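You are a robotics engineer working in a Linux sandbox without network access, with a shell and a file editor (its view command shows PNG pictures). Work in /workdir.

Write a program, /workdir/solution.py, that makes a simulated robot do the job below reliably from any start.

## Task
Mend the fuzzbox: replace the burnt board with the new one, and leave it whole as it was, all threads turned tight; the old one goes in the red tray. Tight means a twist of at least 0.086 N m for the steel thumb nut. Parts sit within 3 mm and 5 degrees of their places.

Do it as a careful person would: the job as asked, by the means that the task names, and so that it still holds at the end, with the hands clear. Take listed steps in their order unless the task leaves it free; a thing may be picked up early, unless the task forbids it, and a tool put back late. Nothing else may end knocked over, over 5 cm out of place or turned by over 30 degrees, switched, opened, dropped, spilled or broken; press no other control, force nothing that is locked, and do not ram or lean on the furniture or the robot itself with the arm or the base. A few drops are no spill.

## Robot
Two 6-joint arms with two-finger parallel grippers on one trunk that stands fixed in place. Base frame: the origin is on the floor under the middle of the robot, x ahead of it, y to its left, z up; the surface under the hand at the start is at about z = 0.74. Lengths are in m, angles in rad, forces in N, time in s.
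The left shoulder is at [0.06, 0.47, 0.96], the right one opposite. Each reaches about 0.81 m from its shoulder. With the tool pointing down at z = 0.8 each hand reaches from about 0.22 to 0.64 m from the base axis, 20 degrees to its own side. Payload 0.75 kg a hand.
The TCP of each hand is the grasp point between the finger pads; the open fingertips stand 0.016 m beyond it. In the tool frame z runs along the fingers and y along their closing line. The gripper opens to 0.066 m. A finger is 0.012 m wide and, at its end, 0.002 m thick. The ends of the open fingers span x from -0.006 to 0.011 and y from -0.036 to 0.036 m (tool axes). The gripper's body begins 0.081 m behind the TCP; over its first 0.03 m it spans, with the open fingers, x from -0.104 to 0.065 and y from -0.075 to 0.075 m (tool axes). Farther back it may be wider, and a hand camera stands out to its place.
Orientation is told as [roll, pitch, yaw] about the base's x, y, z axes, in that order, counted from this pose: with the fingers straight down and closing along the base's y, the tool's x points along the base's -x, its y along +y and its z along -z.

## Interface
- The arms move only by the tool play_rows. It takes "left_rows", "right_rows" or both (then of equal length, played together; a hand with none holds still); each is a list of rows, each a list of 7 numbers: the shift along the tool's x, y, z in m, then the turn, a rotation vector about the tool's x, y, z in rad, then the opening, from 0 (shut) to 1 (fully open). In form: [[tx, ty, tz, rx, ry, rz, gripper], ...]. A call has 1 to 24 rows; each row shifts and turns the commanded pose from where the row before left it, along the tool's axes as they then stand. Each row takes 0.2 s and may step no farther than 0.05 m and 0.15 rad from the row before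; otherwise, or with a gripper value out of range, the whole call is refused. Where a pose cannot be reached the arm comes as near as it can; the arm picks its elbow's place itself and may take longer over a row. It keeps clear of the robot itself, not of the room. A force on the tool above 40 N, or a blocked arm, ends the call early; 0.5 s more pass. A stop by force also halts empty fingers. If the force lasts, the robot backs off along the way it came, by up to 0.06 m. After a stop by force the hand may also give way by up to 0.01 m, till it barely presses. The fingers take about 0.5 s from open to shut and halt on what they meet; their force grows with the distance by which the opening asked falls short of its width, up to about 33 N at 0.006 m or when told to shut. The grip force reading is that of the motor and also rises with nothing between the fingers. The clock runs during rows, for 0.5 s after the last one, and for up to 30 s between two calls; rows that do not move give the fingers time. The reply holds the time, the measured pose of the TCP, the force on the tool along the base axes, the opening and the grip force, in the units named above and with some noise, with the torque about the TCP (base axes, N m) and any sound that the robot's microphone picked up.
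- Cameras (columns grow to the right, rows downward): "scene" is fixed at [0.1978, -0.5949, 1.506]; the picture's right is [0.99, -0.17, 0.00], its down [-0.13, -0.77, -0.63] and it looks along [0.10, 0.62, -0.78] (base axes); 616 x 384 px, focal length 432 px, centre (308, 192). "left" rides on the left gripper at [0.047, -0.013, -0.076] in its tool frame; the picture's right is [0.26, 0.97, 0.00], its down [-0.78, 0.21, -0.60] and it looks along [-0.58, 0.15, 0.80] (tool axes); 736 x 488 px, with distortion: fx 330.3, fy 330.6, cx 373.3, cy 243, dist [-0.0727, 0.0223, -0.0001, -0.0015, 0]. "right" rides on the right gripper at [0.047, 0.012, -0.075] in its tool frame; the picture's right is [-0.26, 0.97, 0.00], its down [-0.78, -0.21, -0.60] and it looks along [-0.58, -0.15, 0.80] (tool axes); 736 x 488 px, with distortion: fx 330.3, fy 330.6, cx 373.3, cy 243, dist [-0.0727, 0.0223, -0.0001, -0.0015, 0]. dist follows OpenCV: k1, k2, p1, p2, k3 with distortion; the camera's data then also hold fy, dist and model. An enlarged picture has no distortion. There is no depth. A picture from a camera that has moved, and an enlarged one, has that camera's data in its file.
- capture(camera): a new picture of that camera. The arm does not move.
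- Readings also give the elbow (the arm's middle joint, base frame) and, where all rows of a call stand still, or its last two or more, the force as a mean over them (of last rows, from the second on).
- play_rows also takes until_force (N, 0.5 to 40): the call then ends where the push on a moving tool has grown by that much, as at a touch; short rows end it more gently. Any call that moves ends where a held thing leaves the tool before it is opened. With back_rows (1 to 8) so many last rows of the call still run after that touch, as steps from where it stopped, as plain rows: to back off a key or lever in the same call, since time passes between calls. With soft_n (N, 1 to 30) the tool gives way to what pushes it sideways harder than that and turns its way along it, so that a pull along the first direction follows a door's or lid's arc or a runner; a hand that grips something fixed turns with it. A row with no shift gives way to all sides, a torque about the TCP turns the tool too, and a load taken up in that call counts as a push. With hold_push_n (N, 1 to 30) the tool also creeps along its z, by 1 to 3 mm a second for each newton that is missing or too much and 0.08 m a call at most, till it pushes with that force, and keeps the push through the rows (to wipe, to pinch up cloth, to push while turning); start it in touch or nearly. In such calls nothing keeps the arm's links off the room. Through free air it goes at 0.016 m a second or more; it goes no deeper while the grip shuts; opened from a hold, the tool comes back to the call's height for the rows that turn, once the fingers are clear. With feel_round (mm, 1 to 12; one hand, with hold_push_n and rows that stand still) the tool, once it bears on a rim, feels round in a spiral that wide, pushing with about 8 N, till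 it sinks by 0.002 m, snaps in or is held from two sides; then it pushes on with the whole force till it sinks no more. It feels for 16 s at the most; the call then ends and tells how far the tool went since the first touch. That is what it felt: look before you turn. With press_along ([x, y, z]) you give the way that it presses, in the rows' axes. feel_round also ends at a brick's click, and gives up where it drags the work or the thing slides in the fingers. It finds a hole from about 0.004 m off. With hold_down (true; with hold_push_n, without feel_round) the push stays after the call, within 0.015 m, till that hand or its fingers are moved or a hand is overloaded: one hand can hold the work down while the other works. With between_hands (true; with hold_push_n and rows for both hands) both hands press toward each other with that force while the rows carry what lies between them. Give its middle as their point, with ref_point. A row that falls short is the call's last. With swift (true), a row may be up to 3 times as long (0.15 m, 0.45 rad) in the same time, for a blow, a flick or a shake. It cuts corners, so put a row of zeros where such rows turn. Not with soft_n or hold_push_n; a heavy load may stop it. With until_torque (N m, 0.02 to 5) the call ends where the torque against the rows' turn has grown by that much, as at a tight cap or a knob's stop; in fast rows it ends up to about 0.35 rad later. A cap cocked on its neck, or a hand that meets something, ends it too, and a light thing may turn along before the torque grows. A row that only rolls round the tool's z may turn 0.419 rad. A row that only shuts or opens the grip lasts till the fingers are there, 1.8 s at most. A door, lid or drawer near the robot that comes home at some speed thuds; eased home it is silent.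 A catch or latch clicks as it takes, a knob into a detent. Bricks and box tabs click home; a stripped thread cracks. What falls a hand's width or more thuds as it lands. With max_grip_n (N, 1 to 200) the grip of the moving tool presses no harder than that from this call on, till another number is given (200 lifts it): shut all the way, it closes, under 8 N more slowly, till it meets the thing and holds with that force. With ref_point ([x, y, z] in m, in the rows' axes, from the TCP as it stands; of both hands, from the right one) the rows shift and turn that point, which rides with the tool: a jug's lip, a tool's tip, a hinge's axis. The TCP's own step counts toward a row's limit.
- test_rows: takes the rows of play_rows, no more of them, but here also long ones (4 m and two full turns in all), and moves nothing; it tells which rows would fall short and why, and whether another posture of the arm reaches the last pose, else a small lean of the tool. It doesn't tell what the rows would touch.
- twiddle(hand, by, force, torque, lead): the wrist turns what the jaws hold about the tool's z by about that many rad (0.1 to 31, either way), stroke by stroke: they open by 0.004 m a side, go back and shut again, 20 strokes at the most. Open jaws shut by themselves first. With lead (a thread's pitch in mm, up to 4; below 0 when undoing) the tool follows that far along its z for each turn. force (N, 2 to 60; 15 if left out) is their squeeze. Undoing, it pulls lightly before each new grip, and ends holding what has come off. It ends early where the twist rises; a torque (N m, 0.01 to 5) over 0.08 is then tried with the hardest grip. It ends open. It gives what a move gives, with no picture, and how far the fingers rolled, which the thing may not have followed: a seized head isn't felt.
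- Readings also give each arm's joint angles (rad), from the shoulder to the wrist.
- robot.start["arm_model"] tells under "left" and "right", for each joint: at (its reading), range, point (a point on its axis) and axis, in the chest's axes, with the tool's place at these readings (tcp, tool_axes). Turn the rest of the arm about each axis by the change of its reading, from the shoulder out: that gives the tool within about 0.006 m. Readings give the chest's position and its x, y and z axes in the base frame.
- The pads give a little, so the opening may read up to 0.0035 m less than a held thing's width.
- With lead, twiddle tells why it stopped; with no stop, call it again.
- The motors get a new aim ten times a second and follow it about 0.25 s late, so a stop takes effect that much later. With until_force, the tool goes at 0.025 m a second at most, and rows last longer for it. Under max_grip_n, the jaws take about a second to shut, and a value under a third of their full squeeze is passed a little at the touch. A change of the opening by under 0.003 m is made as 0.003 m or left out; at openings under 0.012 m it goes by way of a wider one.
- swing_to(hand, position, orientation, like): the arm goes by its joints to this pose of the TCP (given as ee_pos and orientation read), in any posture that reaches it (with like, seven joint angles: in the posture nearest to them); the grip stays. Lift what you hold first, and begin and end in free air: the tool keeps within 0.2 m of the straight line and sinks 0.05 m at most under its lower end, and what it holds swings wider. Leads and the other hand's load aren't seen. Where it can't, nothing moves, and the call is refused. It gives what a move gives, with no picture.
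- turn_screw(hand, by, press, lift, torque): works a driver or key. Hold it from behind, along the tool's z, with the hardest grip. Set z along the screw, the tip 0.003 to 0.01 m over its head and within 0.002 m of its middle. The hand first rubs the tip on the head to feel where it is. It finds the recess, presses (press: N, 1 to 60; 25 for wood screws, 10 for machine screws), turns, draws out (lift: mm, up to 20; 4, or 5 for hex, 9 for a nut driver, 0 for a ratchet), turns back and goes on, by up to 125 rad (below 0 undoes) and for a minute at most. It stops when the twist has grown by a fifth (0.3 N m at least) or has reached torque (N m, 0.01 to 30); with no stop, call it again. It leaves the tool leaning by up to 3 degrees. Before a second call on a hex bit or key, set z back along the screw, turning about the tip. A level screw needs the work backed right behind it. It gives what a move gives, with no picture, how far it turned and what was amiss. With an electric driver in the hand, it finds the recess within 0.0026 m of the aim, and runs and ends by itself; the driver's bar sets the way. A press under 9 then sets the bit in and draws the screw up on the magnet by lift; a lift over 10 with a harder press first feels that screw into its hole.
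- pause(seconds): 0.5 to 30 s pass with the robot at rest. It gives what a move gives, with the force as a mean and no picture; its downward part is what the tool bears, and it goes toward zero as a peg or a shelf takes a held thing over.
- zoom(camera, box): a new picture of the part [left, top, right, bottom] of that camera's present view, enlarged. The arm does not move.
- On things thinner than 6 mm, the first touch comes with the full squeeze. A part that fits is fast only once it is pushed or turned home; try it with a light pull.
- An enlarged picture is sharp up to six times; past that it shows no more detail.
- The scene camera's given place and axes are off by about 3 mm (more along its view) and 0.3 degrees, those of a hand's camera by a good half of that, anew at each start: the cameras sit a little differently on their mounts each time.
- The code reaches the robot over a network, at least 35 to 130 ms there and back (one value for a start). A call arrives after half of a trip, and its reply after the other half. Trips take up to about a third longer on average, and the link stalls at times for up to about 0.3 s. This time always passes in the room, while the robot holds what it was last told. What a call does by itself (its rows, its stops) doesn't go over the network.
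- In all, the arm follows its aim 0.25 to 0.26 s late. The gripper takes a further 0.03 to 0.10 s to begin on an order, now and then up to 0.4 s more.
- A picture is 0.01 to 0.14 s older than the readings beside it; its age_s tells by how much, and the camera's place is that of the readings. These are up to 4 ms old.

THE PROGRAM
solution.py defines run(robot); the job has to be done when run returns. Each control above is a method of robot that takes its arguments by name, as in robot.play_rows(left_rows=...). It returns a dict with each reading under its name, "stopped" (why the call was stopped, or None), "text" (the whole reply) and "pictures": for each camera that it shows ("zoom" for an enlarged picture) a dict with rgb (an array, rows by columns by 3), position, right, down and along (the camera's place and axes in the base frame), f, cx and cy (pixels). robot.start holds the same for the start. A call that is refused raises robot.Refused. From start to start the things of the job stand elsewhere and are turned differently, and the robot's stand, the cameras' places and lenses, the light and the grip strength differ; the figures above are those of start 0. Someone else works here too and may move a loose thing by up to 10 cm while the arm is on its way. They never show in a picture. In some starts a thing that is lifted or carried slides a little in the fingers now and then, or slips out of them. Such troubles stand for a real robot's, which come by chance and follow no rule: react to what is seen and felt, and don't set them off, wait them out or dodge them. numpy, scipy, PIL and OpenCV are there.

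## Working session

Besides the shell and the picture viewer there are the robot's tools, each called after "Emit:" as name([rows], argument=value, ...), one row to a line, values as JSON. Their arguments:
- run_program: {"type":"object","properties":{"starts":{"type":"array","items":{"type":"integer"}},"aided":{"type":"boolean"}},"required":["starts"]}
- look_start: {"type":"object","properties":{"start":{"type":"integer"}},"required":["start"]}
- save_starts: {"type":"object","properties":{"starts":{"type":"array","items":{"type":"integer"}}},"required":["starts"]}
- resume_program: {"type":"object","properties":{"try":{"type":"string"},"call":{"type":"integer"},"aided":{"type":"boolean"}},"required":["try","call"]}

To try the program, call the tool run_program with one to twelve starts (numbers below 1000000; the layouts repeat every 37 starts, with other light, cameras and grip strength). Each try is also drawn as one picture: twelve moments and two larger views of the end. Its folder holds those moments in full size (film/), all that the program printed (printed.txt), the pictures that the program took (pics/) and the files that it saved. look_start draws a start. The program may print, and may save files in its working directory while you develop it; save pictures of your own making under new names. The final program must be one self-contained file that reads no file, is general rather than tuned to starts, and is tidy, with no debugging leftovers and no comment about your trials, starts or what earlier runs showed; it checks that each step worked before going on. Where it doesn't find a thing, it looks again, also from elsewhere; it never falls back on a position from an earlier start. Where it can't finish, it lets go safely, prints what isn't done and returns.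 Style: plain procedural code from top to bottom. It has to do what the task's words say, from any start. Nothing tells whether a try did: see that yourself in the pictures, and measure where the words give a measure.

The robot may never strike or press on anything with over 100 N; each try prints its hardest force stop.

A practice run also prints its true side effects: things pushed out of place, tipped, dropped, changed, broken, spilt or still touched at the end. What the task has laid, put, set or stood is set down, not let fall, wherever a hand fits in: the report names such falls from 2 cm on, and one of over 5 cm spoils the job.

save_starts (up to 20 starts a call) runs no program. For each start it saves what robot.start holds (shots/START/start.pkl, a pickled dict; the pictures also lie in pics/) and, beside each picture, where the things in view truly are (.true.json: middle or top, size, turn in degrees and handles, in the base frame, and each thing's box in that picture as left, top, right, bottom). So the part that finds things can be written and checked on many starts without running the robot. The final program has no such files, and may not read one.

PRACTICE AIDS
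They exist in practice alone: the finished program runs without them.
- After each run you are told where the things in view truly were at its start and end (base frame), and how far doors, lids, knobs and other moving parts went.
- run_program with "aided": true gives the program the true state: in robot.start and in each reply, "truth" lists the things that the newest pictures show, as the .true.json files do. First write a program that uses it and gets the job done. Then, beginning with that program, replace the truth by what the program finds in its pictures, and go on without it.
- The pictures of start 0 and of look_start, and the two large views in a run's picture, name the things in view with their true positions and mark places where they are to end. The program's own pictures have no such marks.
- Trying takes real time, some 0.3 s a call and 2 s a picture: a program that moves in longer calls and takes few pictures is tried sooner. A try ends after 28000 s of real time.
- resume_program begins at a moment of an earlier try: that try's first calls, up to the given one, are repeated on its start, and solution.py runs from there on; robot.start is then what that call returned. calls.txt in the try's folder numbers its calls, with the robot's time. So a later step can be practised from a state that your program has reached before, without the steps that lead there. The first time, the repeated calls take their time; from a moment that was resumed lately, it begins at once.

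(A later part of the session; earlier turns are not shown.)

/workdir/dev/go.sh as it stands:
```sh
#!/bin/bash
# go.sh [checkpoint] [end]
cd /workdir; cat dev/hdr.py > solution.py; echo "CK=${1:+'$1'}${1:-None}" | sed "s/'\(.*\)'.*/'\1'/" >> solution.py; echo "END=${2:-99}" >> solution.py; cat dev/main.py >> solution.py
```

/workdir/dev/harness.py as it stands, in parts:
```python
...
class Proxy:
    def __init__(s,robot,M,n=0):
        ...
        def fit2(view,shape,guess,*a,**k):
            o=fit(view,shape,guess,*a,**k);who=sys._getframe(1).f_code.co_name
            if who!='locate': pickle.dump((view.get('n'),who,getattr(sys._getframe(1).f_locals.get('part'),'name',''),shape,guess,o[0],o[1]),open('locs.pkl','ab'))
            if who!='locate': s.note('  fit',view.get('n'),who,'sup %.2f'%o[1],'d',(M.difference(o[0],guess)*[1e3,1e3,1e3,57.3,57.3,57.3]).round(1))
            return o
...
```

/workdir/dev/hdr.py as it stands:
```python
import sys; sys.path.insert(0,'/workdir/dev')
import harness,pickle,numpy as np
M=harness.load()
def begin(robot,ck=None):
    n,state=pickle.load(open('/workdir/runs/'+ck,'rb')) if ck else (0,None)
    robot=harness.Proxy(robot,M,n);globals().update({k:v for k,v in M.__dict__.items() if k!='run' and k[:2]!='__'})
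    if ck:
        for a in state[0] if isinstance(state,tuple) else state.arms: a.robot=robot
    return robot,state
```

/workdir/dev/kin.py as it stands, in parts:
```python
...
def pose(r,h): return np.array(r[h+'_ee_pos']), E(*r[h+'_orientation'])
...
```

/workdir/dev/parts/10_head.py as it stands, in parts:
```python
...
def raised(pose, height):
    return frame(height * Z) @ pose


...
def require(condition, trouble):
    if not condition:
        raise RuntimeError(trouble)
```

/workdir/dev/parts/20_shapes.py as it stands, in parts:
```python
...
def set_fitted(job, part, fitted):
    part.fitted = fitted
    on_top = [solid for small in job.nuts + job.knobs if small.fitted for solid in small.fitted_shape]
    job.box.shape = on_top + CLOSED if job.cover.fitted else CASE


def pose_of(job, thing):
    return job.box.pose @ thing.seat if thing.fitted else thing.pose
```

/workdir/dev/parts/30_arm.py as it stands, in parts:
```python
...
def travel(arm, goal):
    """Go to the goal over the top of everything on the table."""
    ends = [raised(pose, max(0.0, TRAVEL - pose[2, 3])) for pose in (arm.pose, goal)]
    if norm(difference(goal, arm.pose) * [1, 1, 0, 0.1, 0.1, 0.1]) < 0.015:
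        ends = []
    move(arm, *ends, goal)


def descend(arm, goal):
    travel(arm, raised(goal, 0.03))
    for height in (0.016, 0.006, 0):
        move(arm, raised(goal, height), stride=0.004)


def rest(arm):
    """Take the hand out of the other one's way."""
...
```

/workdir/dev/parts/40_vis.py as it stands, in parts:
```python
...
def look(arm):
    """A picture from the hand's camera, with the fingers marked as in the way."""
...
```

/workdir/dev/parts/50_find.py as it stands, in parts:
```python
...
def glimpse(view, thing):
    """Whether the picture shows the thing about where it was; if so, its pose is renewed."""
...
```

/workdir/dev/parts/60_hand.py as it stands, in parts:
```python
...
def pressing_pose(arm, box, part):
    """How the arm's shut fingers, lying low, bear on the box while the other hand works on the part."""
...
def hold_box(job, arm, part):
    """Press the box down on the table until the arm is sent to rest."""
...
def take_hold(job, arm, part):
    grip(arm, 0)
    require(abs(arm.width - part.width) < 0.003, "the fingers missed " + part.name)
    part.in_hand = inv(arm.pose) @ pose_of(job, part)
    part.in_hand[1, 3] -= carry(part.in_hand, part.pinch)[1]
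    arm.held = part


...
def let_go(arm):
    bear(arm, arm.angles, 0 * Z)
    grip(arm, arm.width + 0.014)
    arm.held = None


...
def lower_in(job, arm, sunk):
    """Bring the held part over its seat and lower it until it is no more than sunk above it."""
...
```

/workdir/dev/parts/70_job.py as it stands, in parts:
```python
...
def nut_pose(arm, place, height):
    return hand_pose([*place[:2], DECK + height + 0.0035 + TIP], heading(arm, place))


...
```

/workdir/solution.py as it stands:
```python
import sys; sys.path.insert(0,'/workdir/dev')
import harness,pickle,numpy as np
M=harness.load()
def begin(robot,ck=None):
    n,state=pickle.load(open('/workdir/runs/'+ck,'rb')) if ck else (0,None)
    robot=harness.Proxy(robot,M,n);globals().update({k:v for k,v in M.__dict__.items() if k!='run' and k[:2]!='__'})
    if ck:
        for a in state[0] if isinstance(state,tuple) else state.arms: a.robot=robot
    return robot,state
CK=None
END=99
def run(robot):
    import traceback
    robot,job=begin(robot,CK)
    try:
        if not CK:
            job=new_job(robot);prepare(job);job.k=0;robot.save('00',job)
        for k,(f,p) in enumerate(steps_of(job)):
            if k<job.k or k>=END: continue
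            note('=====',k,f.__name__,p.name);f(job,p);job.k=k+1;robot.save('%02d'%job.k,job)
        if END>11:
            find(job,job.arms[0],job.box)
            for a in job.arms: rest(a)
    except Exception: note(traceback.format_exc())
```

```bash
cd /workdir; cat dev/parts/60_hand.py dev/parts/70_job.py; cat dev/dbg.py dev/mont.py dev/tru.py; ls runs
```

```text
# ---------------------------------------------------------------- handling

def pinch_pose(arm, place, yaw):
    """The pose whose pads pinch the place, leant no more than the reach needs, and that lean."""
    for lean in np.arange(0, 1.2, 0.02):
        pose = hand_pose(place, yaw, lean) @ frame(-PINCH)
        if stretch(arm, pose) < REACH:
            break
    return pose, lean


def grip_pose(arm, part, pose):
    """How the arm grips the part at this pose: a round one from anywhere, the others across their width."""
    place = carry(pose, part.pinch)
    yaw = heading(arm, place)
    if not part.round:
        yaw = yaw_of(pose) + (0 if arm.side > 0 else np.pi)
    return pinch_pose(arm, place, yaw)


def nearer_arm(job, part, pose):
    return min(job.arms, key=lambda arm: grip_pose(arm, part, pose)[1] + 3 * stretch(arm, pose))


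def pressing_pose(arm, box, part):
    """How the arm's shut fingers, lying low, bear on the box while the other hand works on the part."""
    across, along, height = part.seat[:3, 3]
    if height < 0:
        tip, way = (0.033, -0.052, -0.005), (-0.56, 0.83)  # on the front rim of the open case
    elif along > 0 and across * arm.side > 0:
        tip, way = (0.005, 0.008, 0), (-0.56, 0.83)  # in the middle, for the far knob
    else:
        tip, way = (0.056, 0.017, 0), (-0.87, 0.5)  # at its own end of the cover
    yaw = yaw_of(box) + np.arctan2(way[1], -arm.side * way[0])
    return hand_pose(carry(box, np.multiply(tip, [-arm.side, 1, 1])), yaw, 1.1) @ frame([-0.008, 0, -TIP])


def hold_box(job, arm, part):
    """Press the box down on the table until the arm is sent to rest."""
    goal = pressing_pose(arm, job.box.pose, part)
    arm.opening, arm.pressing = 0.0, True
    glide(arm, raised(goal, 0.08))
    for height in (0.035, 0.014, 0.005):
        move(arm, raised(goal, height), stride=0.008)
    move(arm, raised(goal, -0.003), stride=0.002, free=False)
    require(abs(arm.pose[2, 3] - goal[2, 3]) < 0.005, "the holding hand met something on its way down")
    bear(arm, arm.angles, -30 * Z)
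    require(abs(arm.pose[2, 3] - goal[2, 3]) < 0.007, "the holding hand slid off the box")


def grasp(job, arm, part, hand):
    arm.opening = part.width + 0.015
    descend(arm, hand)
    take_hold(job, arm, part)


def take_hold(job, arm, part):
    grip(arm, 0)
    require(abs(arm.width - part.width) < 0.003, "the fingers missed " + part.name)
    part.in_hand = inv(arm.pose) @ pose_of(job, part)
    part.in_hand[1, 3] -= carry(part.in_hand, part.pinch)[1]
    arm.held = part


def check_hold(arm):
    """See how the held part lies in the fingers now. Gives the picture, with the part marked as in the way."""
    part, view = arm.held, look(arm)
    require(arm.width > 0.004, part.name + " slipped out of the fingers")
    from_hand = dict(view, pose=inv(arm.pose) @ view["pose"])
    slack = [0.002, 0.0005, 0.001, 0.005, 0.02, 0.001 if part.round else 0.03]
    pose, support = fit(from_hand, part.shape, part.in_hand, slack)
    if support > 0.4:
        part.in_hand = pose
    for solid, *_ in part.shape:
        blank_out(view, carry(arm.pose @ part.in_hand, solid * [1.1, 1.1, 1]))
    return view


def hand_for(arm, pose):
    """The hand's pose that brings the held part to this pose; a round part may end turned about its axis."""
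    hand = pose @ inv(arm.held.in_hand)
    if arm.held.round:
        hand = level(pose[:3, 3], heading(arm, pose[:3, 3]) - facing(arm, hand)) @ frame(-pose[:3, 3]) @ hand
    return hand


def let_go(arm):
    bear(arm, arm.angles, 0 * Z)
    grip(arm, arm.width + 0.014)
    arm.held = None


def withdraw(arm):
    let_go(arm)
    move(arm, raised(arm.pose, 0.035), stride=0.007, free=False)


def set_down(arm, pose):
    part = arm.held
    travel(arm, raised(hand_for(arm, pose), 0.035))
    check_hold(arm)
    hand = hand_for(arm, pose)
    for height in (0.018, 0.005):
        move(arm, raised(hand, height), stride=0.005)
    move(arm, raised(hand, -0.005), stride=0.002, free=False)
    reached = arm.pose @ part.in_hand
    note('down', part.name, (difference(reached, pose) * 1e3).round(1))
    part.pose, part.spot = level([*reached[:2, 3], pose[2, 3]], yaw_of(reached)), None
    withdraw(arm)


def pick_up(job, arm, part):
    find(job, arm, part)
    grasp(job, arm, part, grip_pose(arm, part, part.pose)[0])
    move(arm, raised(arm.pose, 0.02), stride=0.005, free=False)


def height_over_seat(job, arm):
    return (arm.pose @ arm.held.in_hand)[2, 3] - (job.box.pose @ arm.held.seat)[2, 3]


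def lift_off(job, arm, start):
    """Draw the held part straight up until it is clear of its pins."""
    part = arm.held
    move(arm, raised(start, part.depth + 0.012), stride=0.002, free=False)
    require(arm.pose[2, 3] > start[2, 3] + part.depth + 0.002, part.name + " does not come off")
    part.pose = pose_of(job, part)
    set_fitted(job, part, False)


def lower_in(job, arm, sunk):
    """Bring the held part over its seat and lower it until it is no more than sunk above it."""
    part = arm.held
    for attempt in range(8):
        travel(arm, raised(hand_for(arm, job.box.pose @ part.seat), 0.05 - part.seat[2, 3]))
        view = check_hold(arm)
        if part is job.cover or not (glimpse(view, job.box)):
            watch_box(job, arm, attempt == 0)
        offset = 0.0006 * np.sqrt(attempt) * turn(2.4 * attempt * Z) @ X
        hand = hand_for(arm, frame(offset) @ job.box.pose @ part.seat)
        travel(arm, raised(hand, part.depth + 0.02))
        for height in (0.011, 0.006, 0.003):
            move(arm, raised(hand, part.depth + height), stride=0.002)
        note('aim', part.name, (difference(arm.pose, hand) * 1e3).round(1))
        for height in (part.depth - 0.004, sunk - 0.006):
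            move(arm, raised(hand, height), stride=0.0012, free=False)
            note('   over seat', round(height_over_seat(job, arm) * 1e3, 1), (difference(arm.pose, hand) * 1e3).round(1))
        if arm.width > 0.004 and height_over_seat(job, arm) < sunk:
            return
        move(arm, raised(arm.pose, 0.015), stride=0.003, free=False)
    raise RuntimeError(part.name + " does not go onto its seat")


def watch_box(job, arm, keep):
    """Have the other hand look at the box while this one's load hides it."""
    before, place, other = job.box.pose, job.box.pose[:3, 3], arm.other
    other.opening = SPAN
    travel(other, viewpoint(other, place, 0.22, heading(other, place), 0.45))
    view = look(other)
    blank_out(view, carry(arm.pose @ arm.held.in_hand, arm.held.shape[-1][0] * [1.05, 1.05, 1]))
    require(glimpse(view, job.box), "the fuzzbox is no longer where it was")
    if keep and norm((job.box.pose - before)[:2, 3]) < 0.003:
        job.box.pose = before


# ---------------------------------------------------------------- steps

def prepare(job):
    get_bearings(job)
    for arm, thing, height in zip(job.arms, (job.spare, job.tray), (TABLE + 0.004, TABLE)):
        thing.pose = level([job.box.pose[0, 3], job.box.pose[1, 3] + 0.28 * arm.side, height])
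        rest(arm.other)
        require(any(search(job, arm, thing, 0.18)), thing.name + " was not found")
    choose_spot(job, [nearer_arm(job, job.cover, job.box.pose)], job.cover)


def begin_removal(job, part, arms):
    require(choose_spot(job, arms, part), "there is no room on the table for " + part.name)
    find(job, arms[0], job.box)


def unplug(job, arm, part, hand):
    """Pull a push-fit part off, harder and harder, while the other hand holds the box down."""
    hold_box(job, arm.other, part)
    grasp(job, arm, part, hand)
    start, angles = arm.pose, arm.angles
    for force in range(6, 36, 2):
        reply = bear(arm, angles, force * Z)
        if "pop" in reply["text"] or arm.pose[2, 3] > start[2, 3] + 0.004:
            break
    note('pulled', part.name, force)
    lift_off(job, arm, start)


def push_home(job, arm):
    angles = arm.angles
    for force in range(12, 36, 4):
        reply = bear(arm, angles, -force * Z)
        note('   push', force, round(height_over_seat(job, arm) * 1e3, 1))
        if "click" in reply["text"]:
            break


def take_off_knob(job, knob):
    arm = nearer_arm(job, knob, pose_of(job, knob))
    begin_removal(job, knob, [arm])
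    place = carry(pose_of(job, knob), knob.pinch)
    held_from = facing(arm.other, pressing_pose(arm.other, job.box.pose, knob))
    apart = np.clip(wrap(held_from - heading(arm, place)) * arm.side, 1.3, 2.1)
    unplug(job, arm, knob, pinch_pose(arm, place, held_from - apart * arm.side)[0])
    set_down(arm, knob.spot)


def nut_pose(arm, place, height):
    return hand_pose([*place[:2], DECK + height + 0.0035 + TIP], heading(arm, place))


def wind_back(arm, place, height, angle):
    """Open, turn the wrist to this angle from its middle and take the nut again."""
    grip(arm, 0.03)
    roll(arm, arm.side * arm.angles[5] + angle)
    move(arm, hand_pose(nut_pose(arm, place, height)[:3, 3], facing(arm, arm.pose)), stride=0.002)
    grip(arm, 0)
    require(abs(arm.width - 0.02) < 0.003, "the fingers missed the nut")


def take_off_nut(job, nut):
    arm = nearer_arm(job, nut, pose_of(job, nut))
    begin_removal(job, nut, [arm])
    hold_box(job, arm.other, nut)
    place = pose_of(job, nut)[:3, 3]
    arm.opening = 0.035
    descend(arm, nut_pose(arm, place, 0))
    for stroke in range(14):
        wind_back(arm, place, min(THREAD, stroke * 0.0007), STROKE / 2)
        roll(arm, -STROKE)
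        if stroke >= 6:
            wind_back(arm, place, THREAD, 0.3)
            roll(arm, -0.3)
            start = arm.pose
            move(arm, raised(start, 0.01), stride=0.002, free=False)
            note('free?', stroke, (arm.pose[2, 3] - start[2, 3]) * 1e3)
            if arm.pose[2, 3] > start[2, 3] + 0.004:
                break
            bear(arm, arm.angles, 0 * Z)
    nut.in_hand, arm.held = inv(start) @ level([*start[:2, 3], DECK + THREAD]), nut
    lift_off(job, arm, start)
    set_down(arm, nut.spot)


def take_off_cover(job, cover):
    arm = nearer_arm(job, cover, pose_of(job, cover))
    begin_removal(job, cover, [arm])
    grasp(job, arm, cover, grip_pose(arm, cover, pose_of(job, cover))[0])
    lift_off(job, arm, arm.pose)
    set_down(arm, cover.spot)


def tray_place(job, arm, board):
    """Where the board goes in the red tray: along it or across, as suits the arm."""
    places = [raised(job.tray.pose @ frame(axes=turn(k * np.pi / 4 * Z)), 0.004) for k in range(8)]
    return min(places, key=lambda place: abs(wrap(facing(arm, grip_pose(arm, board, place)[0]) - heading(arm, place[:3, 3]))))


def reaches(arm, part, pose):
    return grip_pose(arm, part, pose)[1] < MAX_LEAN


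def put_in_tray(job, arm):
    board = arm.held
    for _ in range(4):
        place = job.tray.pose[:3, 3]
        travel(arm, raised(hand_for(arm, tray_place(job, arm, board)), 0.1))
        view = check_hold(arm)
        if glimpse(view, job.tray):
            return set_down(arm, tray_place(job, arm, board))
        travel(arm, raised(arm.pose, 0.15))
        scan(job, check_hold(arm), job.tray, 0.13)
    raise RuntimeError("the red tray is no longer where it was")


def take_out_board(job, board):
    able = [arm for arm in job.arms if reaches(arm, board, pose_of(job, board)) and reaches(arm, board, tray_place(job, arm, board))]
    arm = able[0] if able else nearer_arm(job, board, pose_of(job, board))
    if able:
        find(job, arm, job.box)
    else:
        begin_removal(job, board, [arm, arm.other])
    unplug(job, arm, board, grip_pose(arm, board, pose_of(job, board))[0])
    rest(arm.other)
    move(arm, raised(arm.pose, 0.045), stride=0.007)
    if not able:
        set_down(arm, board.spot)
        arm = arm.other
        pick_up(job, arm, board)
    put_in_tray(job, arm)


def fetch(job, part):
    """Pick the part up with an arm that can fit it, by way of the other arm if need be."""
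    seat = job.box.pose @ part.seat
    arm = nearer_arm(job, part, part.pose)
    if not reaches(arm, part, seat):
        require(choose_spot(job, [arm, arm.other], part), "there is no room to pass on " + part.name)
        pick_up(job, arm, part)
        set_down(arm, part.spot)
        arm = arm.other
    find(job, arm, job.box)
    pick_up(job, arm, part)
    return arm


def plug_in(job, part):
    arm = fetch(job, part)
    lower_in(job, arm, part.depth - 0.003)
    push_home(job, arm)
    withdraw(arm)
    set_fitted(job, part, True)


def put_on_cover(job, cover):
    arm = fetch(job, cover)
    lower_in(job, arm, 0.003)
    withdraw(arm)
    set_fitted(job, cover, True)


def put_on_nut(job, nut):
    arm = fetch(job, nut)
    lower_in(job, arm, 0.008)
    place = arm.pose[:3, 3] if False else (arm.pose @ nut.in_hand)[:3, 3]
    let_go(arm)
    set_fitted(job, nut, True)
    hold_box(job, arm.other, nut)
    for stroke in range(14):
        wind_back(arm, place, max(0.0, THREAD - (stroke + 1) * 0.0007), -STROKE / 2)
        if roll(arm, STROKE, 0.4 if stroke < 4 else 0.1, until_torque=0.09)["stopped"]:
            note('stop', stroke, arm.angles[5])
            wind_back(arm, place, max(0.0, THREAD - (stroke + 1) * 0.0007), 0)
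            if roll(arm, 0.7, 0.03, until_torque=0.17)["stopped"]:
                note('tight', arm.angles[5])
                break
    withdraw(arm)


def steps_of(job):
    return ([(take_off_knob, knob) for knob in job.knobs] + [(take_off_nut, nut) for nut in job.nuts]
            + [(take_off_cover, job.cover), (take_out_board, job.burnt), (plug_in, job.spare), (put_on_cover, job.cover)]
            + [(put_on_nut, nut) for nut in job.nuts] + [(plug_in, knob) for knob in job.knobs])


import cv2,numpy as np
def draw(M,view,shape,pose,info=None,s=1,crop=False):
    im=cv2.resize(np.clip(view['rgb'][:,:,::-1]+(1-view['free'][...,None])*np.array([40,0,0]),0,255).astype(np.uint8),None,fx=s,fy=s,interpolation=cv2.INTER_CUBIC)
    P=M.outline(view,shape,pose)[0];U=(M.project(view,M.carry(pose,P))+.5)*s-.5
    for u in U: cv2.circle(im,tuple(np.round(u*16).astype(int)),12,(0,255,0),-1,cv2.LINE_AA,4)
    if crop and len(U):
        a=np.maximum(U.min(0)-20*s,0).astype(int);b=(U.max(0)+20*s).astype(int);im=im[a[1]:b[1],a[0]:b[0]]
    return im
import sys,cv2,numpy as np
def mont(ims,cols,scale=1.,out='/tmp/a.png'):
    ims=[cv2.imread(i) if isinstance(i,str) else i for i in ims]
    ims=[cv2.resize(i,None,fx=scale,fy=scale,interpolation=cv2.INTER_AREA if scale<1 else cv2.INTER_CUBIC) for i in ims]
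    H=max(i.shape[0] for i in ims);W=max(i.shape[1] for i in ims)
    rows=-(-len(ims)//cols)
    M=np.zeros((rows*H,cols*W,3),np.uint8)
    for k,i in enumerate(ims): M[k//cols*H:k//cols*H+i.shape[0],k%cols*W:k%cols*W+i.shape[1]]=i
    cv2.imwrite(out,M)
if __name__=='__main__': mont(sys.argv[3:],int(sys.argv[1]),float(sys.argv[2]))
import pickle,json
def truth(i):
    T={}
    for c in ['scene','left','right']:
        for t in json.load(open(f'/workdir/shots/{i}/pics/000_{c}.true.json'))['things']:
            if 'centre' in t: T[(t['name'],tuple(t['centre']))]=t
    return list(T.values())
def start(i): return pickle.load(open(f'/workdir/shots/{i}/start.pkl','rb'))
003_start8
004_start8
005_start8
006_start8
007_start0
007_start23
007_start35
007_start9
008_start8
009_start8
010_start8
011_start8
012_start8
013_start8
014_start8
015_start8
016_start8
017_start8
018_start8
019_start8
020_start8
021_start8
022_start8
023_start8
```

View /workdir/start0/pics/000_scene.png

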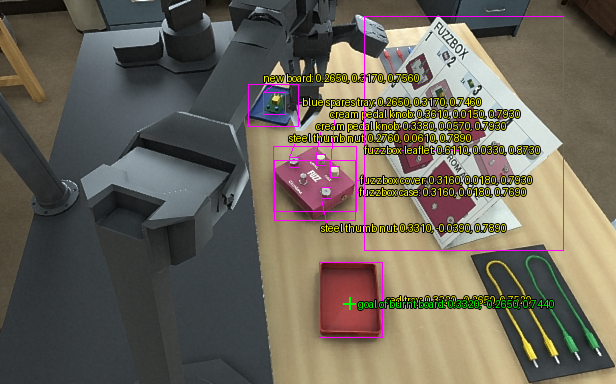

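```bash
cd /workdir; dev/go.sh; cat solution.py | tail -18
```

```text
    if ck:
        for a in state[0] if isinstance(state,tuple) else state.arms: a.robot=robot
    return robot,state
CK=None
END=99
def run(robot):
    import traceback
    robot,job=begin(robot,CK)
    try:
        if not CK:
            job=new_job(robot);prepare(job);job.k=0;robot.save('00',job)
        for k,(f,p) in enumerate(steps_of(job)):
            if k<job.k or k>=END: continue
            note('=====',k,f.__name__,p.name);f(job,p);job.k=k+1;robot.save('%02d'%job.k,job)
        if END>11:
            find(job,job.arms[0],job.box)
            for a in job.arms: rest(a)
    except Exception: note(traceback.format_exc())
```

Emit:
run_program(starts=[8], aided=true)

```text
start 8: the program ran to its end; ended at 107 s after 59 calls; force stops 0; side effects: none; picture: runs/024_start8/film.png
truly, at the start (base frame, m): fuzzbox case middle [0.41, 0.042, 0.769], turned -94.0 degrees; fuzzbox cover middle [0.41, 0.042, 0.793], turned -94.0 degrees; new board middle [0.49, 0.33, 0.756], turned -61.0 degrees; steel thumb nut middle [0.4, 0.1, 0.789], turned -94.0 degrees; steel thumb nut middle [0.391, -0.014, 0.789], turned -94.0 degrees; cream pedal knob middle [0.449, 0.063, 0.793], turned -94.0 degrees; cream pedal knob middle [0.446, 0.015, 0.793], turned -94.0 degrees; red tray top [0.503, -0.265, 0.744], turned -81.0 degrees; blue spares tray middle [0.49, 0.33, 0.746], turned -61.0 degrees; red tray middle [0.503, -0.265, 0.752], turned -81.0 degrees; fuzzbox leaflet middle [0.721, 0.031, 0.873], turned -99.0 degrees
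truly, at the end (base frame, m): fuzzbox case middle [0.41, 0.042, 0.769], turned -94.0 degrees; fuzzbox cover middle [0.41, 0.042, 0.793], turned -94.0 degrees; new board middle [0.49, 0.33, 0.756], turned -61.0 degrees; steel thumb nut middle [0.4, 0.1, 0.789], turned -94.0 degrees; steel thumb nut middle [0.391, -0.014, 0.789], turned -94.0 degrees; cream pedal knob middle [0.449, 0.063, 0.793], turned -94.0 degrees; cream pedal knob middle [0.446, 0.015, 0.793], turned -94.0 degrees; red tray top [0.503, -0.265, 0.744], turned -81.0 degrees; fuzzbox leaflet middle [0.721, 0.031, 0.873], turned -99.0 degrees; red tray middle [0.503, -0.265, 0.752], turned -81.0 degrees; blue spares tray middle [0.49, 0.33, 0.746], turned -61.0 degrees
```

```bash
cd /workdir; grep -v '^[0-9]' runs/024_start8/log.txt | cut -c1-200
```

```text
  fit 3 <genexpr> sup 0.94 d [ 2.2 -0.6 -3.7 -1.5  0.3 -2.9]
  fit 3 <genexpr> sup 0.93 d [ 2.1 -0.6 -3.8 -1.4  0.5  7.1]
  fit 3 <genexpr> sup 0.44 d [ 4.8 -0.3 -3.7 -1.5  1.  -3. ]
  fit 3 <genexpr> sup 0.41 d [ 4.7  0.3 -2.3 -2.  -1.9 -2.9]
  fit 3 <genexpr> sup 0.24 d [ 4.5  0.5 -8.8 -3.5 -1.4  4.5]
  fit 3 <genexpr> sup 0.26 d [  3.4  -3.4 -11.2   1.   -3.7   0.9]
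  fit 3 <genexpr> sup 0.27 d [ 3.3 -3.3 -4.7 -0.3 -1.8 -4.2]
  fit 3 <genexpr> sup 0.41 d [ 4.3 -0.3 -3.1 -1.1  0.9  6.9]
  fit 3 <genexpr> sup 0.42 d [ 4.7  5.8 -3.2 -2.4 -1.1  6.5]
  fit 3 <genexpr> sup 0.23 d [ 5.9 -1.6 -4.8 -1.4 -0.7  1.6]
  fit 3 <genexpr> sup 0.18 d [ 4.1 -1.8 -3.7 -3.1 -0.9  1.2]
  fit 3 <genexpr> sup 0.14 d [ 1.5 -3.3 -7.4 -2.2 -3.6  2.1]
  fit 3 <genexpr> sup 0.27 d [-0.2  3.3  0.9  1.  -4.8 -1.2]
  fit 3 <genexpr> sup 0.35 d [ 1.3 -1.6  2.6 -2.5 -0.2 -0.9]
  see 3 scan fuzzbox sup 0.94 at [402.2  21.4 779.3] d [  12.2   -8.6   -3.7   -1.4   -1.  -102.9]
  fit 5 <genexpr> sup 0.93 d [ 3.4 -0.4 -5.1 -1.8  0.2 -0.1]
  fit 5 <genexpr> sup 0.92 d [ 3.4  2.6 -5.  -1.8  0.1 -5.8]
  see 5 calibrate fuzzbox sup 0.93 at [405.6  26.9 777.9] d [ 3.4  5.6 -5.1 -1.8  0.2 -0.1]
  fit 7 <genexpr> sup 0.91 d [-0.1 -0.5 -0.5  0.7 -1.2 -0.7]
  fit 7 <genexpr> sup 0.91 d [-3.1 -0.5 -0.5  0.7 -1.2  5.1]
  see 7 calibrate fuzzbox sup 0.91 at [402.4  48.6 782.5] d [-3.1 11.5 -0.5  0.7 -1.2 -0.7]
  fit 9 <genexpr> sup 0.79 d [ 0.2 -1.2  0.3  0.2 -0.   0.1]
  fit 9 <genexpr> sup 0.79 d [-0.3  2.5  1.   0.4 -0.1 -5.3]
  see 9 calibrate fuzzbox sup 0.79 at [403.1  40.6 784. ] d [-0.3 -0.5  1.   0.4 -0.1  0.4]
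  fit 11 <genexpr> sup 0.89 d [-0.5 -0.3  0.5  0.  -0.1  0. ]
  fit 11 <genexpr> sup 0.89 d [-0.5  2.7  0.5  0.  -0.1 -5.7]
  see 11 calibrate fuzzbox sup 0.89 at [403.   41.2 783.5] d [-0.5 -0.3  0.5  0.  -0.1  0. ]
  fit 13 <genexpr> sup 0.91 d [ 1.1 -0.6  0.6  0.3  0.1  0.1]
  fit 13 <genexpr> sup 0.91 d [ 1.1 -0.6  0.6  0.3  0.1  5.8]
  see 13 calibrate fuzzbox sup 0.91 at [404.5  40.7 783.6] d [ 1.1 -0.6  0.6  0.3  0.1  0.1]
  fit 15 <genexpr> sup 0.84 d [-0.2 -0.3  0.4  0.1 -0.  -0.3]
  fit 15 <genexpr> sup 0.85 d [-0.2 -3.3  0.4  0.1 -0.   5.4]
  see 15 calibrate fuzzbox sup 0.85 at [404.   40.6 783.4] d [-0.2 -0.3  0.4  0.1 -0.  -0.3]
  fit 17 <genexpr> sup 0.81 d [ 0.2 -0.2 -0.4 -0.  -0.1 -0.2]
  fit 17 <genexpr> sup 0.81 d [-2.8 -0.2 -0.4 -0.  -0.1  5.6]
  see 17 calibrate fuzzbox sup 0.81 at [404.3  40.6 782.6] d [ 0.2 -0.2 -0.4 -0.  -0.1 -0.2]
calib left 7 2.12 [ -0.   -9.1  -2.1  10.1  31.7 158.1   0.    0.   -2.8  -0.2   1.2  -1.    1.9   0.7  -0.2] [0.404  0.0408 0.783 ]
  fit 20 <genexpr> sup 0.85 d [-1.8 -1.8  2.2  0.4  1.5 -0.5]
  fit 20 <genexpr> sup 0.85 d [ 1.2 -1.8  2.1  0.5  1.4  5.2]
  see 20 calibrate fuzzbox sup 0.85 at [408.2  39.  785.2] d [ 4.2 -1.8  2.2  0.4  1.5 -0.5]
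  fit 22 <genexpr> sup 0.89 d [-0.3  1.4 -2.2 -0.1 -0.   0.3]
  fit 22 <genexpr> sup 0.89 d [-0.3  1.4 -2.2 -0.1 -0.   6. ]
  see 22 calibrate fuzzbox sup 0.89 at [406.7  42.2 780.8] d [ 2.7  1.4 -2.2 -0.1 -0.   0.3]
  fit 24 <genexpr> sup 0.76 d [ 1.5  2.  -0.8  0.1 -0.  -0.2]
  fit 24 <genexpr> sup 0.76 d [ 1.5  2.  -0.8  0.1 -0.   5.6]
  see 24 calibrate fuzzbox sup 0.76 at [402.5  39.8 782.2] d [-1.5 -1.  -0.8  0.1 -0.  -0.2]
  fit 26 <genexpr> sup 0.84 d [-0.4 -0.6  0.4  0.1  0.1 -0.2]
  fit 26 <genexpr> sup 0.84 d [-0.4 -3.6  0.4  0.1  0.1  5.6]
  see 26 calibrate fuzzbox sup 0.84 at [403.6  40.3 783.4] d [-0.4 -0.6  0.4  0.1  0.1 -0.2]
  fit 28 <genexpr> sup 0.87 d [ 1.2 -0.7 -0.7 -0.  -0.2 -0.2]
  fit 28 <genexpr> sup 0.87 d [-1.8 -3.7 -0.7 -0.  -0.2  5.5]
  see 28 calibrate fuzzbox sup 0.87 at [402.3  40.2 782.3] d [-1.8 -0.7 -0.7 -0.  -0.2 -0.2]
  fit 30 <genexpr> sup 0.86 d [ 0.3 -0.1  0.3  0.1 -0.1 -0. ]
  fit 30 <genexpr> sup 0.86 d [ 0.3 -3.1  0.3  0.1 -0.1  5.7]
  see 30 calibrate fuzzbox sup 0.86 at [404.4  40.8 783.3] d [ 0.3 -0.1  0.3  0.1 -0.1 -0. ]
  fit 32 <genexpr> sup 0.82 d [ 0.3  0.4  2.2  0.1 -0.1  0.4]
  fit 32 <genexpr> sup 0.81 d [-5.7  0.4  2.2  0.1 -0.1 -5.4]
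  see 32 calibrate fuzzbox sup 0.82 at [404.4  41.2 785.2] d [ 0.3  0.4  2.2  0.1 -0.1  0.4]
calib right 7 3.29 [  2.9   5.   -7.4 -19.2  -4.3  -4.   -8.9  -1.1  -1.1  -2.4   2.    0.4   2.6   1.3  -0.3] [0.4041 0.0409 0.783 ]
  fit 35 <genexpr> sup 0.95 d [-1.5 -1.1  0.1 -0.2  0.4 -1.1]
  fit 35 <genexpr> sup 0.95 d [ 2.8  3.   0.  -0.5  0.2  8.7]
  fit 35 <genexpr> sup 0.39 d [ 1.3  0.8  0.4 -1.2 -1.7  2.8]
  fit 35 <genexpr> sup 0.59 d [-1.5  3.   0.1 -0.4  0.5 -1.2]
  fit 35 <genexpr> sup 0.41 d [ 0.4  0.  -1.   2.4  0.6  3.1]
  fit 35 <genexpr> sup 0.59 d [ -1.6  -1.1   0.2  -0.2   0.6 -10.9]
  fit 35 <genexpr> sup 0.59 d [ 2.8  3.   0.1 -0.6  0.4  8.6]
  fit 35 <genexpr> sup 0.38 d [-1.9 -2.3 -0.1  1.3  0.5 -3. ]
  fit 35 <genexpr> sup 0.32 d [-2.   0.6  8.8 -3.6  0.2  5.4]
  fit 35 <genexpr> sup 0.33 d [-5.6 -2.2  7.7 -1.1 -0.9  8.4]
  fit 35 <genexpr> sup 0.30 d [-4.1  0.3  0.7  1.6  1.3 -5.2]
  fit 35 <genexpr> sup 0.24 d [-0.6  0.2 -3.2 -0.3  1.1 -0.8]
  fit 35 <genexpr> sup 0.23 d [-0.8 -1.5  1.4 -0.8  0.1  1.7]
  fit 35 <genexpr> sup 0.23 d [-0.5  4.1 -0.4  1.9  0.4 -5.3]
  see 35 scan new board sup 0.95 at [484.5 329.7 744. ] d [ 80.4   8.8   0.   -0.6  -0.1 -61.3]
  fit 38 <genexpr> sup 0.85 d [-0.5 -5.3 -1.  -0.2 -0.  -0.7]
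  fit 38 <genexpr> sup 0.85 d [-0.5 -5.3 -1.  -0.2 -0.  -0.7]
  fit 38 <genexpr> sup 0.58 d [-1.1  0.8  0.6 -0.1 -0.1 -0.7]
  fit 38 <genexpr> sup 0.58 d [-1.1  0.8  0.6 -0.1 -0.1 -0.7]
  fit 38 <genexpr> sup 0.83 d [ 1.8 -4.2 -3.6 -2.6  0.6  7.4]
  fit 38 <genexpr> sup 0.83 d [ 1.8 -4.2 -3.6 -2.6  0.6  7.4]
  fit 38 <genexpr> sup 0.79 d [ 0.4 -3.5 -2.2  4.9  1.9 -6.2]
  fit 38 <genexpr> sup 0.79 d [ 0.4 -3.5 -2.2  4.9  1.9 -6.2]
  fit 38 <genexpr> sup 0.43 d [ 1.8  0.   1.4 -4.6 -0.1  5.6]
  fit 38 <genexpr> sup 0.43 d [ 1.8  0.   1.4 -4.6 -0.1  5.6]
  fit 38 <genexpr> sup 0.53 d [-0.5 -4.  -0.4 -2.5 -0.4  7.3]
  fit 38 <genexpr> sup 0.53 d [-0.5 -4.  -0.4 -2.5 -0.4  7.3]
  fit 38 <genexpr> sup 0.46 d [ 0.4 -4.7 -0.8  4.7  1.7 -6.4]
  fit 38 <genexpr> sup 0.46 d [ 0.4 -4.7 -0.8  4.7  1.7 -6.4]
  see 38 scan red tray sup 0.85 at [ 499.6 -268.4  739. ] d [ 95.5 -29.3  -1.   -0.2   0.2  99.3]
spot the cover 0.03280030727988125 [0.328 0.232 0.743]
CHECKPOINT 00 45
===== 0 take_off_knob the left knob
spot the left knob 0.022205406436090307 [0.472 0.18  0.74 ]
  fit 53 <genexpr> sup 0.86 d [-0.4  0.2 -0.5 -0.   0.   0.1]
  fit 53 <genexpr> sup 0.86 d [-0.4 -1.8 -0.5 -0.   0.   4.1]
  fit 53 <genexpr> sup 0.86 d [ 1.6  2.2 -0.5 -0.   0.  -3.9]
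  see 53 glimpse fuzzbox sup 0.86 at [403.7  41.  782.5] d [-0.4  0.2 -0.5 -0.   0.   0.1]
Traceback (most recent call last):
  File "solution.py", line 20, in run
    note('=====',k,f.__name__,p.name);f(job,p);job.k=k+1;robot.save('%02d'%job.k,job)
                                      ~^^^^^^^
  File "/workdir/dev/parts/70_job.py", line 45, in take_off_knob
    unplug(job, arm, knob, pinch_pose(arm, place, held_from - apart * arm.side)[0])
    ~~~~~~^^^^^^^^^^^^^^^^^^^^^^^^^^^^^^^^^^^^^^^^^^^^^^^^^^^^^^^^^^^^^^^^^^^^^^^^^
  File "/workdir/dev/parts/70_job.py", line 19, in unplug
    hold_box(job, arm.other, part)
    ~~~~~~~~^^^^^^^^^^^^^^^^^^^^^^
  File "/workdir/dev/parts/60_hand.py", line 46, in hold_box
    require(abs(arm.pose[2, 3] - goal[2, 3]) < 0.005, "the holding hand met something on its way down")
    ~~~~~~~^^^^^^^^^^^^^^^^^^^^^^^^^^^^^^^^^^^^^^^^^^^^^^^^^^^^^^^^^^^^^^^^^^^^^^^^^^^^^^^^^^^^^^^^^^^^
  File "/workdir/dev/parts/10_head.py", line 95, in require
    raise RuntimeError(trouble)
RuntimeError: the holding hand met something on its way down
```

```bash
cd /workdir; sed -i "s/if who!='locate':/if who not in('locate','<genexpr>'):/g" dev/harness.py; grep  '^[0-9]' runs/024_start8/log.txt | tail -8| cut -c1-200; ls runs/024_start8 runs/024_start8/film
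```

```text
50 84s bare_table l [406.8 298.4 997.9] F [ 9 -7  2] Tz 0.09 w 66.0/0
52 88s inspect l [384.7  50.4 846. ] F [-6  7  1] Tz -0.11 w 66.0/0
54 92s glide r [419.9 -48.5 949.3] F [-6 -5  2] Tz 0.06 w 0.0/26 right hand out of reach, approached as far as the arm can: row 18 (row 18: the arm would meet the other arm; short by 0.008 m and 0.017
55 94s hold_box r [417.7 -33.6 917.4] F [-2 -4  3] Tz 0.07 w 0.0/26 right hand out of reach, approached as far as the arm can: row 4 (row 4: the arm can't take that pose from this posture; short by 0.
56 96s hold_box r [425.5 -13.3 879.7] F [ -4 -13   8] Tz 0.54 w 0.0/26 right hand out of reach, approached as far as the arm can: row 8 (row 8: the arm would meet the other arm; short by 0.008 m and 0
57 96s hold_box r [425.4 -13.  879.5] F [ -4 -10   7] Tz 0.46 w 0.0/26 right hand out of reach, approached as far as the arm can: row 1 (row 1: the arm would meet the other arm; short by 0.007 m and 0
58 102s hold_box r [424.3 -11.8 878.2] F [-3 -8  7] Tz 0.3 w 0.0/25
59 107s hold_box r [423.5 -11.1 877.6] F [-2 -8  5] Tz 0.28 w 0.0/26
runs/024_start8:
calls.txt
ck_00.pkl
film
film.png
locs.pkl
log.txt
map_045.png
map_051.png
pics
printed.txt
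solution.py
views

runs/024_start8/film:
00_0s.png
01_12s.png
02_17s.png
03_30s.png
04_36s.png
05_50s.png
06_56s.png
07_68s.png
08_74s.png
09_88s.png
10_94s.png
11_107s.png
```

View /workdir/runs/024_start8/film.png

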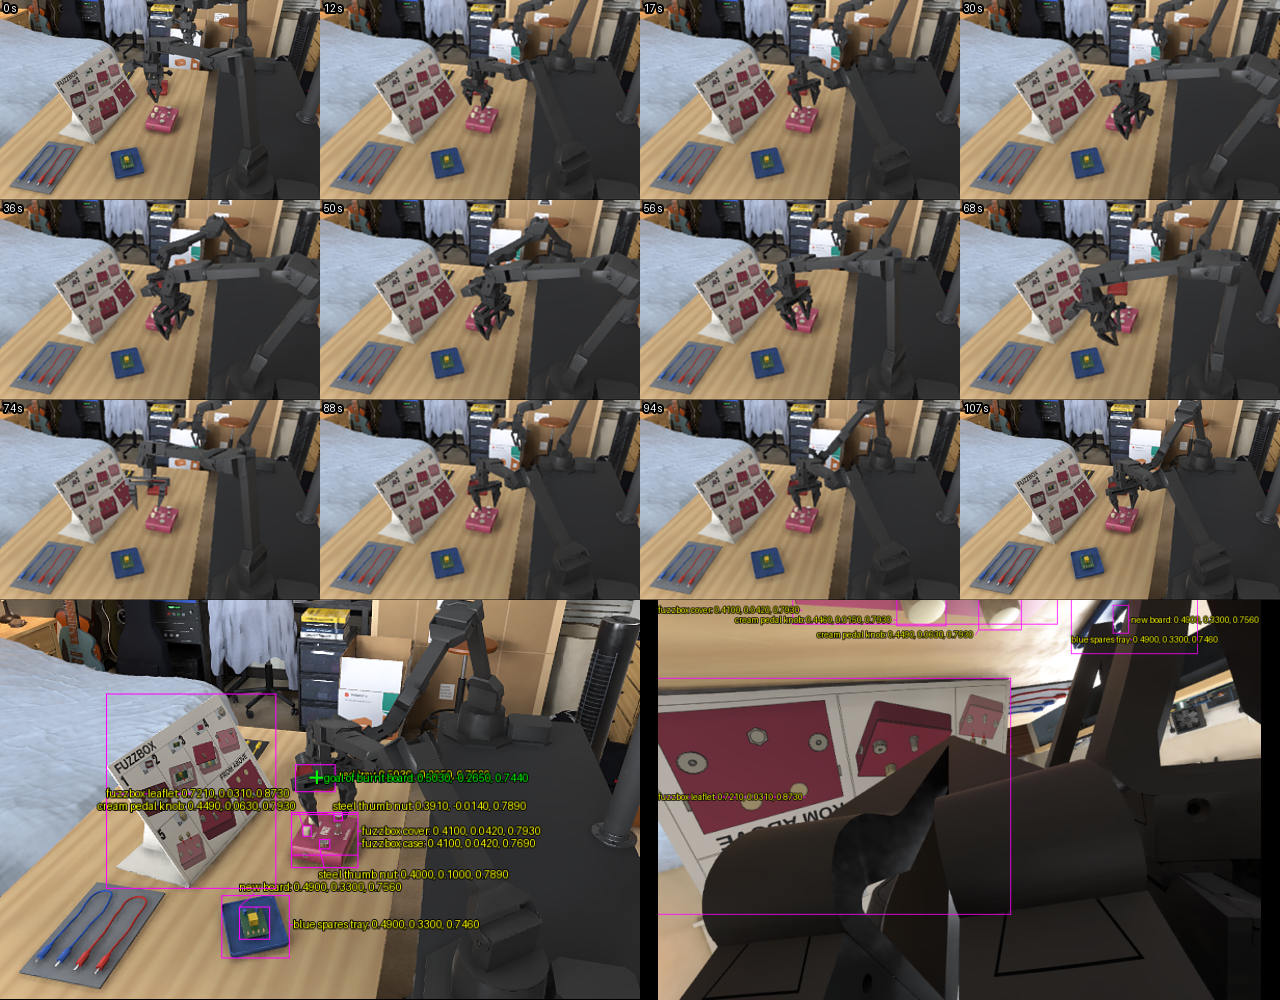

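```bash
cd /workdir; python3 - <<'E'
import re
p='dev/parts/60_hand.py';s=open(p).read()
s=s.replace("""    goal = pressing_pose(arm, job.box.pose, part)
    arm.opening, arm.pressing""","""    goal = pressing_pose(arm, job.box.pose, part)
    rest(arm.other)
    arm.opening, arm.pressing""")
s=s.replace('''def grasp(job, arm, part, hand):
    arm.opening = part.width + 0.015
    descend(arm, hand)
    take_hold(job, arm, part)
''','''def reach_for(job, arm, part, hand):
    """Bring the open fingers round the part, after a last look from just above it."""
    arm.opening = SPAN
    travel(arm, raised(hand, 0.04))
    before = pose_of(job, part)
    require(glimpse(look(arm), job.box if part.fitted else part), part.name + " is no longer where it was")
    arm.opening = part.width + 0.015
    descend(arm, pose_of(job, part) @ inv(before) @ hand)


def grasp(job, arm, part, hand):
    reach_for(job, arm, part, hand)
    take_hold(job, arm, part)
''')
open(p,'w').write(s)
p='dev/parts/70_job.py';s=open(p).read()
s=s.replace("""    place = pose_of(job, nut)[:3, 3]
    arm.opening = 0.035
    descend(arm, nut_pose(arm, place, 0))
""","""    reach_for(job, arm, nut, nut_pose(arm, pose_of(job, nut)[:3, 3], 0))
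    place = pose_of(job, nut)[:3, 3]
""")
s=s.replace("""    lower_in(job, arm, 0.008)
    place = arm.pose[:3, 3] if False else (arm.pose @ nut.in_hand)[:3, 3]
    let_go(arm)
    set_fitted(job, nut, True)
    hold_box(job, arm.other, nut)
""","""    hold_box(job, arm.other, nut)
    lower_in(job, arm, 0.008)
    place = (arm.pose @ nut.in_hand)[:3, 3]
    let_go(arm)
    set_fitted(job, nut, True)
""")
open(p,'w').write(s)
E
dev/go.sh 024_start8/ck_00.pkl
cat > dev/lg.sh <<'E'
#!/bin/bash
# lg.sh run [all]
cd /workdir/runs; d=$(ls -d ${1}* | tail -1)
if [ -n "$2" ]; then cut -c1-${3:-190} $d/log.txt; else grep -v '^[0-9]' $d/log.txt | cut -c1-200; fi
E
chmod +x dev/lg.sh
```

```text
(no output)
```

Emit:
resume_program(try="024_start8", call=45, aided=true)

```text
start 8: the program ran to its end; ended at 348 s after 157 calls; force stops 0; side effects: none; picture: runs/025_start8/film.png
truly, at the start (base frame, m): fuzzbox case middle [0.41, 0.042, 0.769], turned -94.0 degrees; fuzzbox cover middle [0.41, 0.042, 0.793], turned -94.0 degrees; new board middle [0.49, 0.33, 0.756], turned -61.0 degrees; steel thumb nut middle [0.4, 0.1, 0.789], turned -94.0 degrees; steel thumb nut middle [0.391, -0.014, 0.789], turned -94.0 degrees; cream pedal knob middle [0.449, 0.063, 0.793], turned -94.0 degrees; cream pedal knob middle [0.446, 0.015, 0.793], turned -94.0 degrees; red tray top [0.503, -0.265, 0.744], turned -81.0 degrees; blue spares tray middle [0.49, 0.33, 0.746], turned -61.0 degrees; red tray middle [0.503, -0.265, 0.752], turned -81.0 degrees; fuzzbox leaflet middle [0.721, 0.031, 0.873], turned -99.0 degrees
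truly, at the end (base frame, m): fuzzbox case middle [0.407, 0.044, 0.769], turned -96.0 degrees; fuzzbox cover middle [0.407, 0.044, 0.793], turned -96.0 degrees; new board middle [0.49, 0.33, 0.756], turned -61.0 degrees; steel thumb nut middle [0.414, 0.453, 0.746], turned 15.0 degrees; steel thumb nut middle [0.387, -0.011, 0.789], turned -95.0 degrees; cream pedal knob middle [0.475, 0.182, 0.748], turned -83.0 degrees; cream pedal knob middle [0.35, 0.406, 0.748], turned -56.0 degrees; red tray middle [0.503, -0.265, 0.752], turned -81.0 degrees; blue spares tray middle [0.49, 0.33, 0.746], turned -61.0 degrees; fuzzbox leaflet middle [0.721, 0.031, 0.873], turned -99.0 degrees; yellow patch lead middle [0.741, -0.31, 0.748]
```

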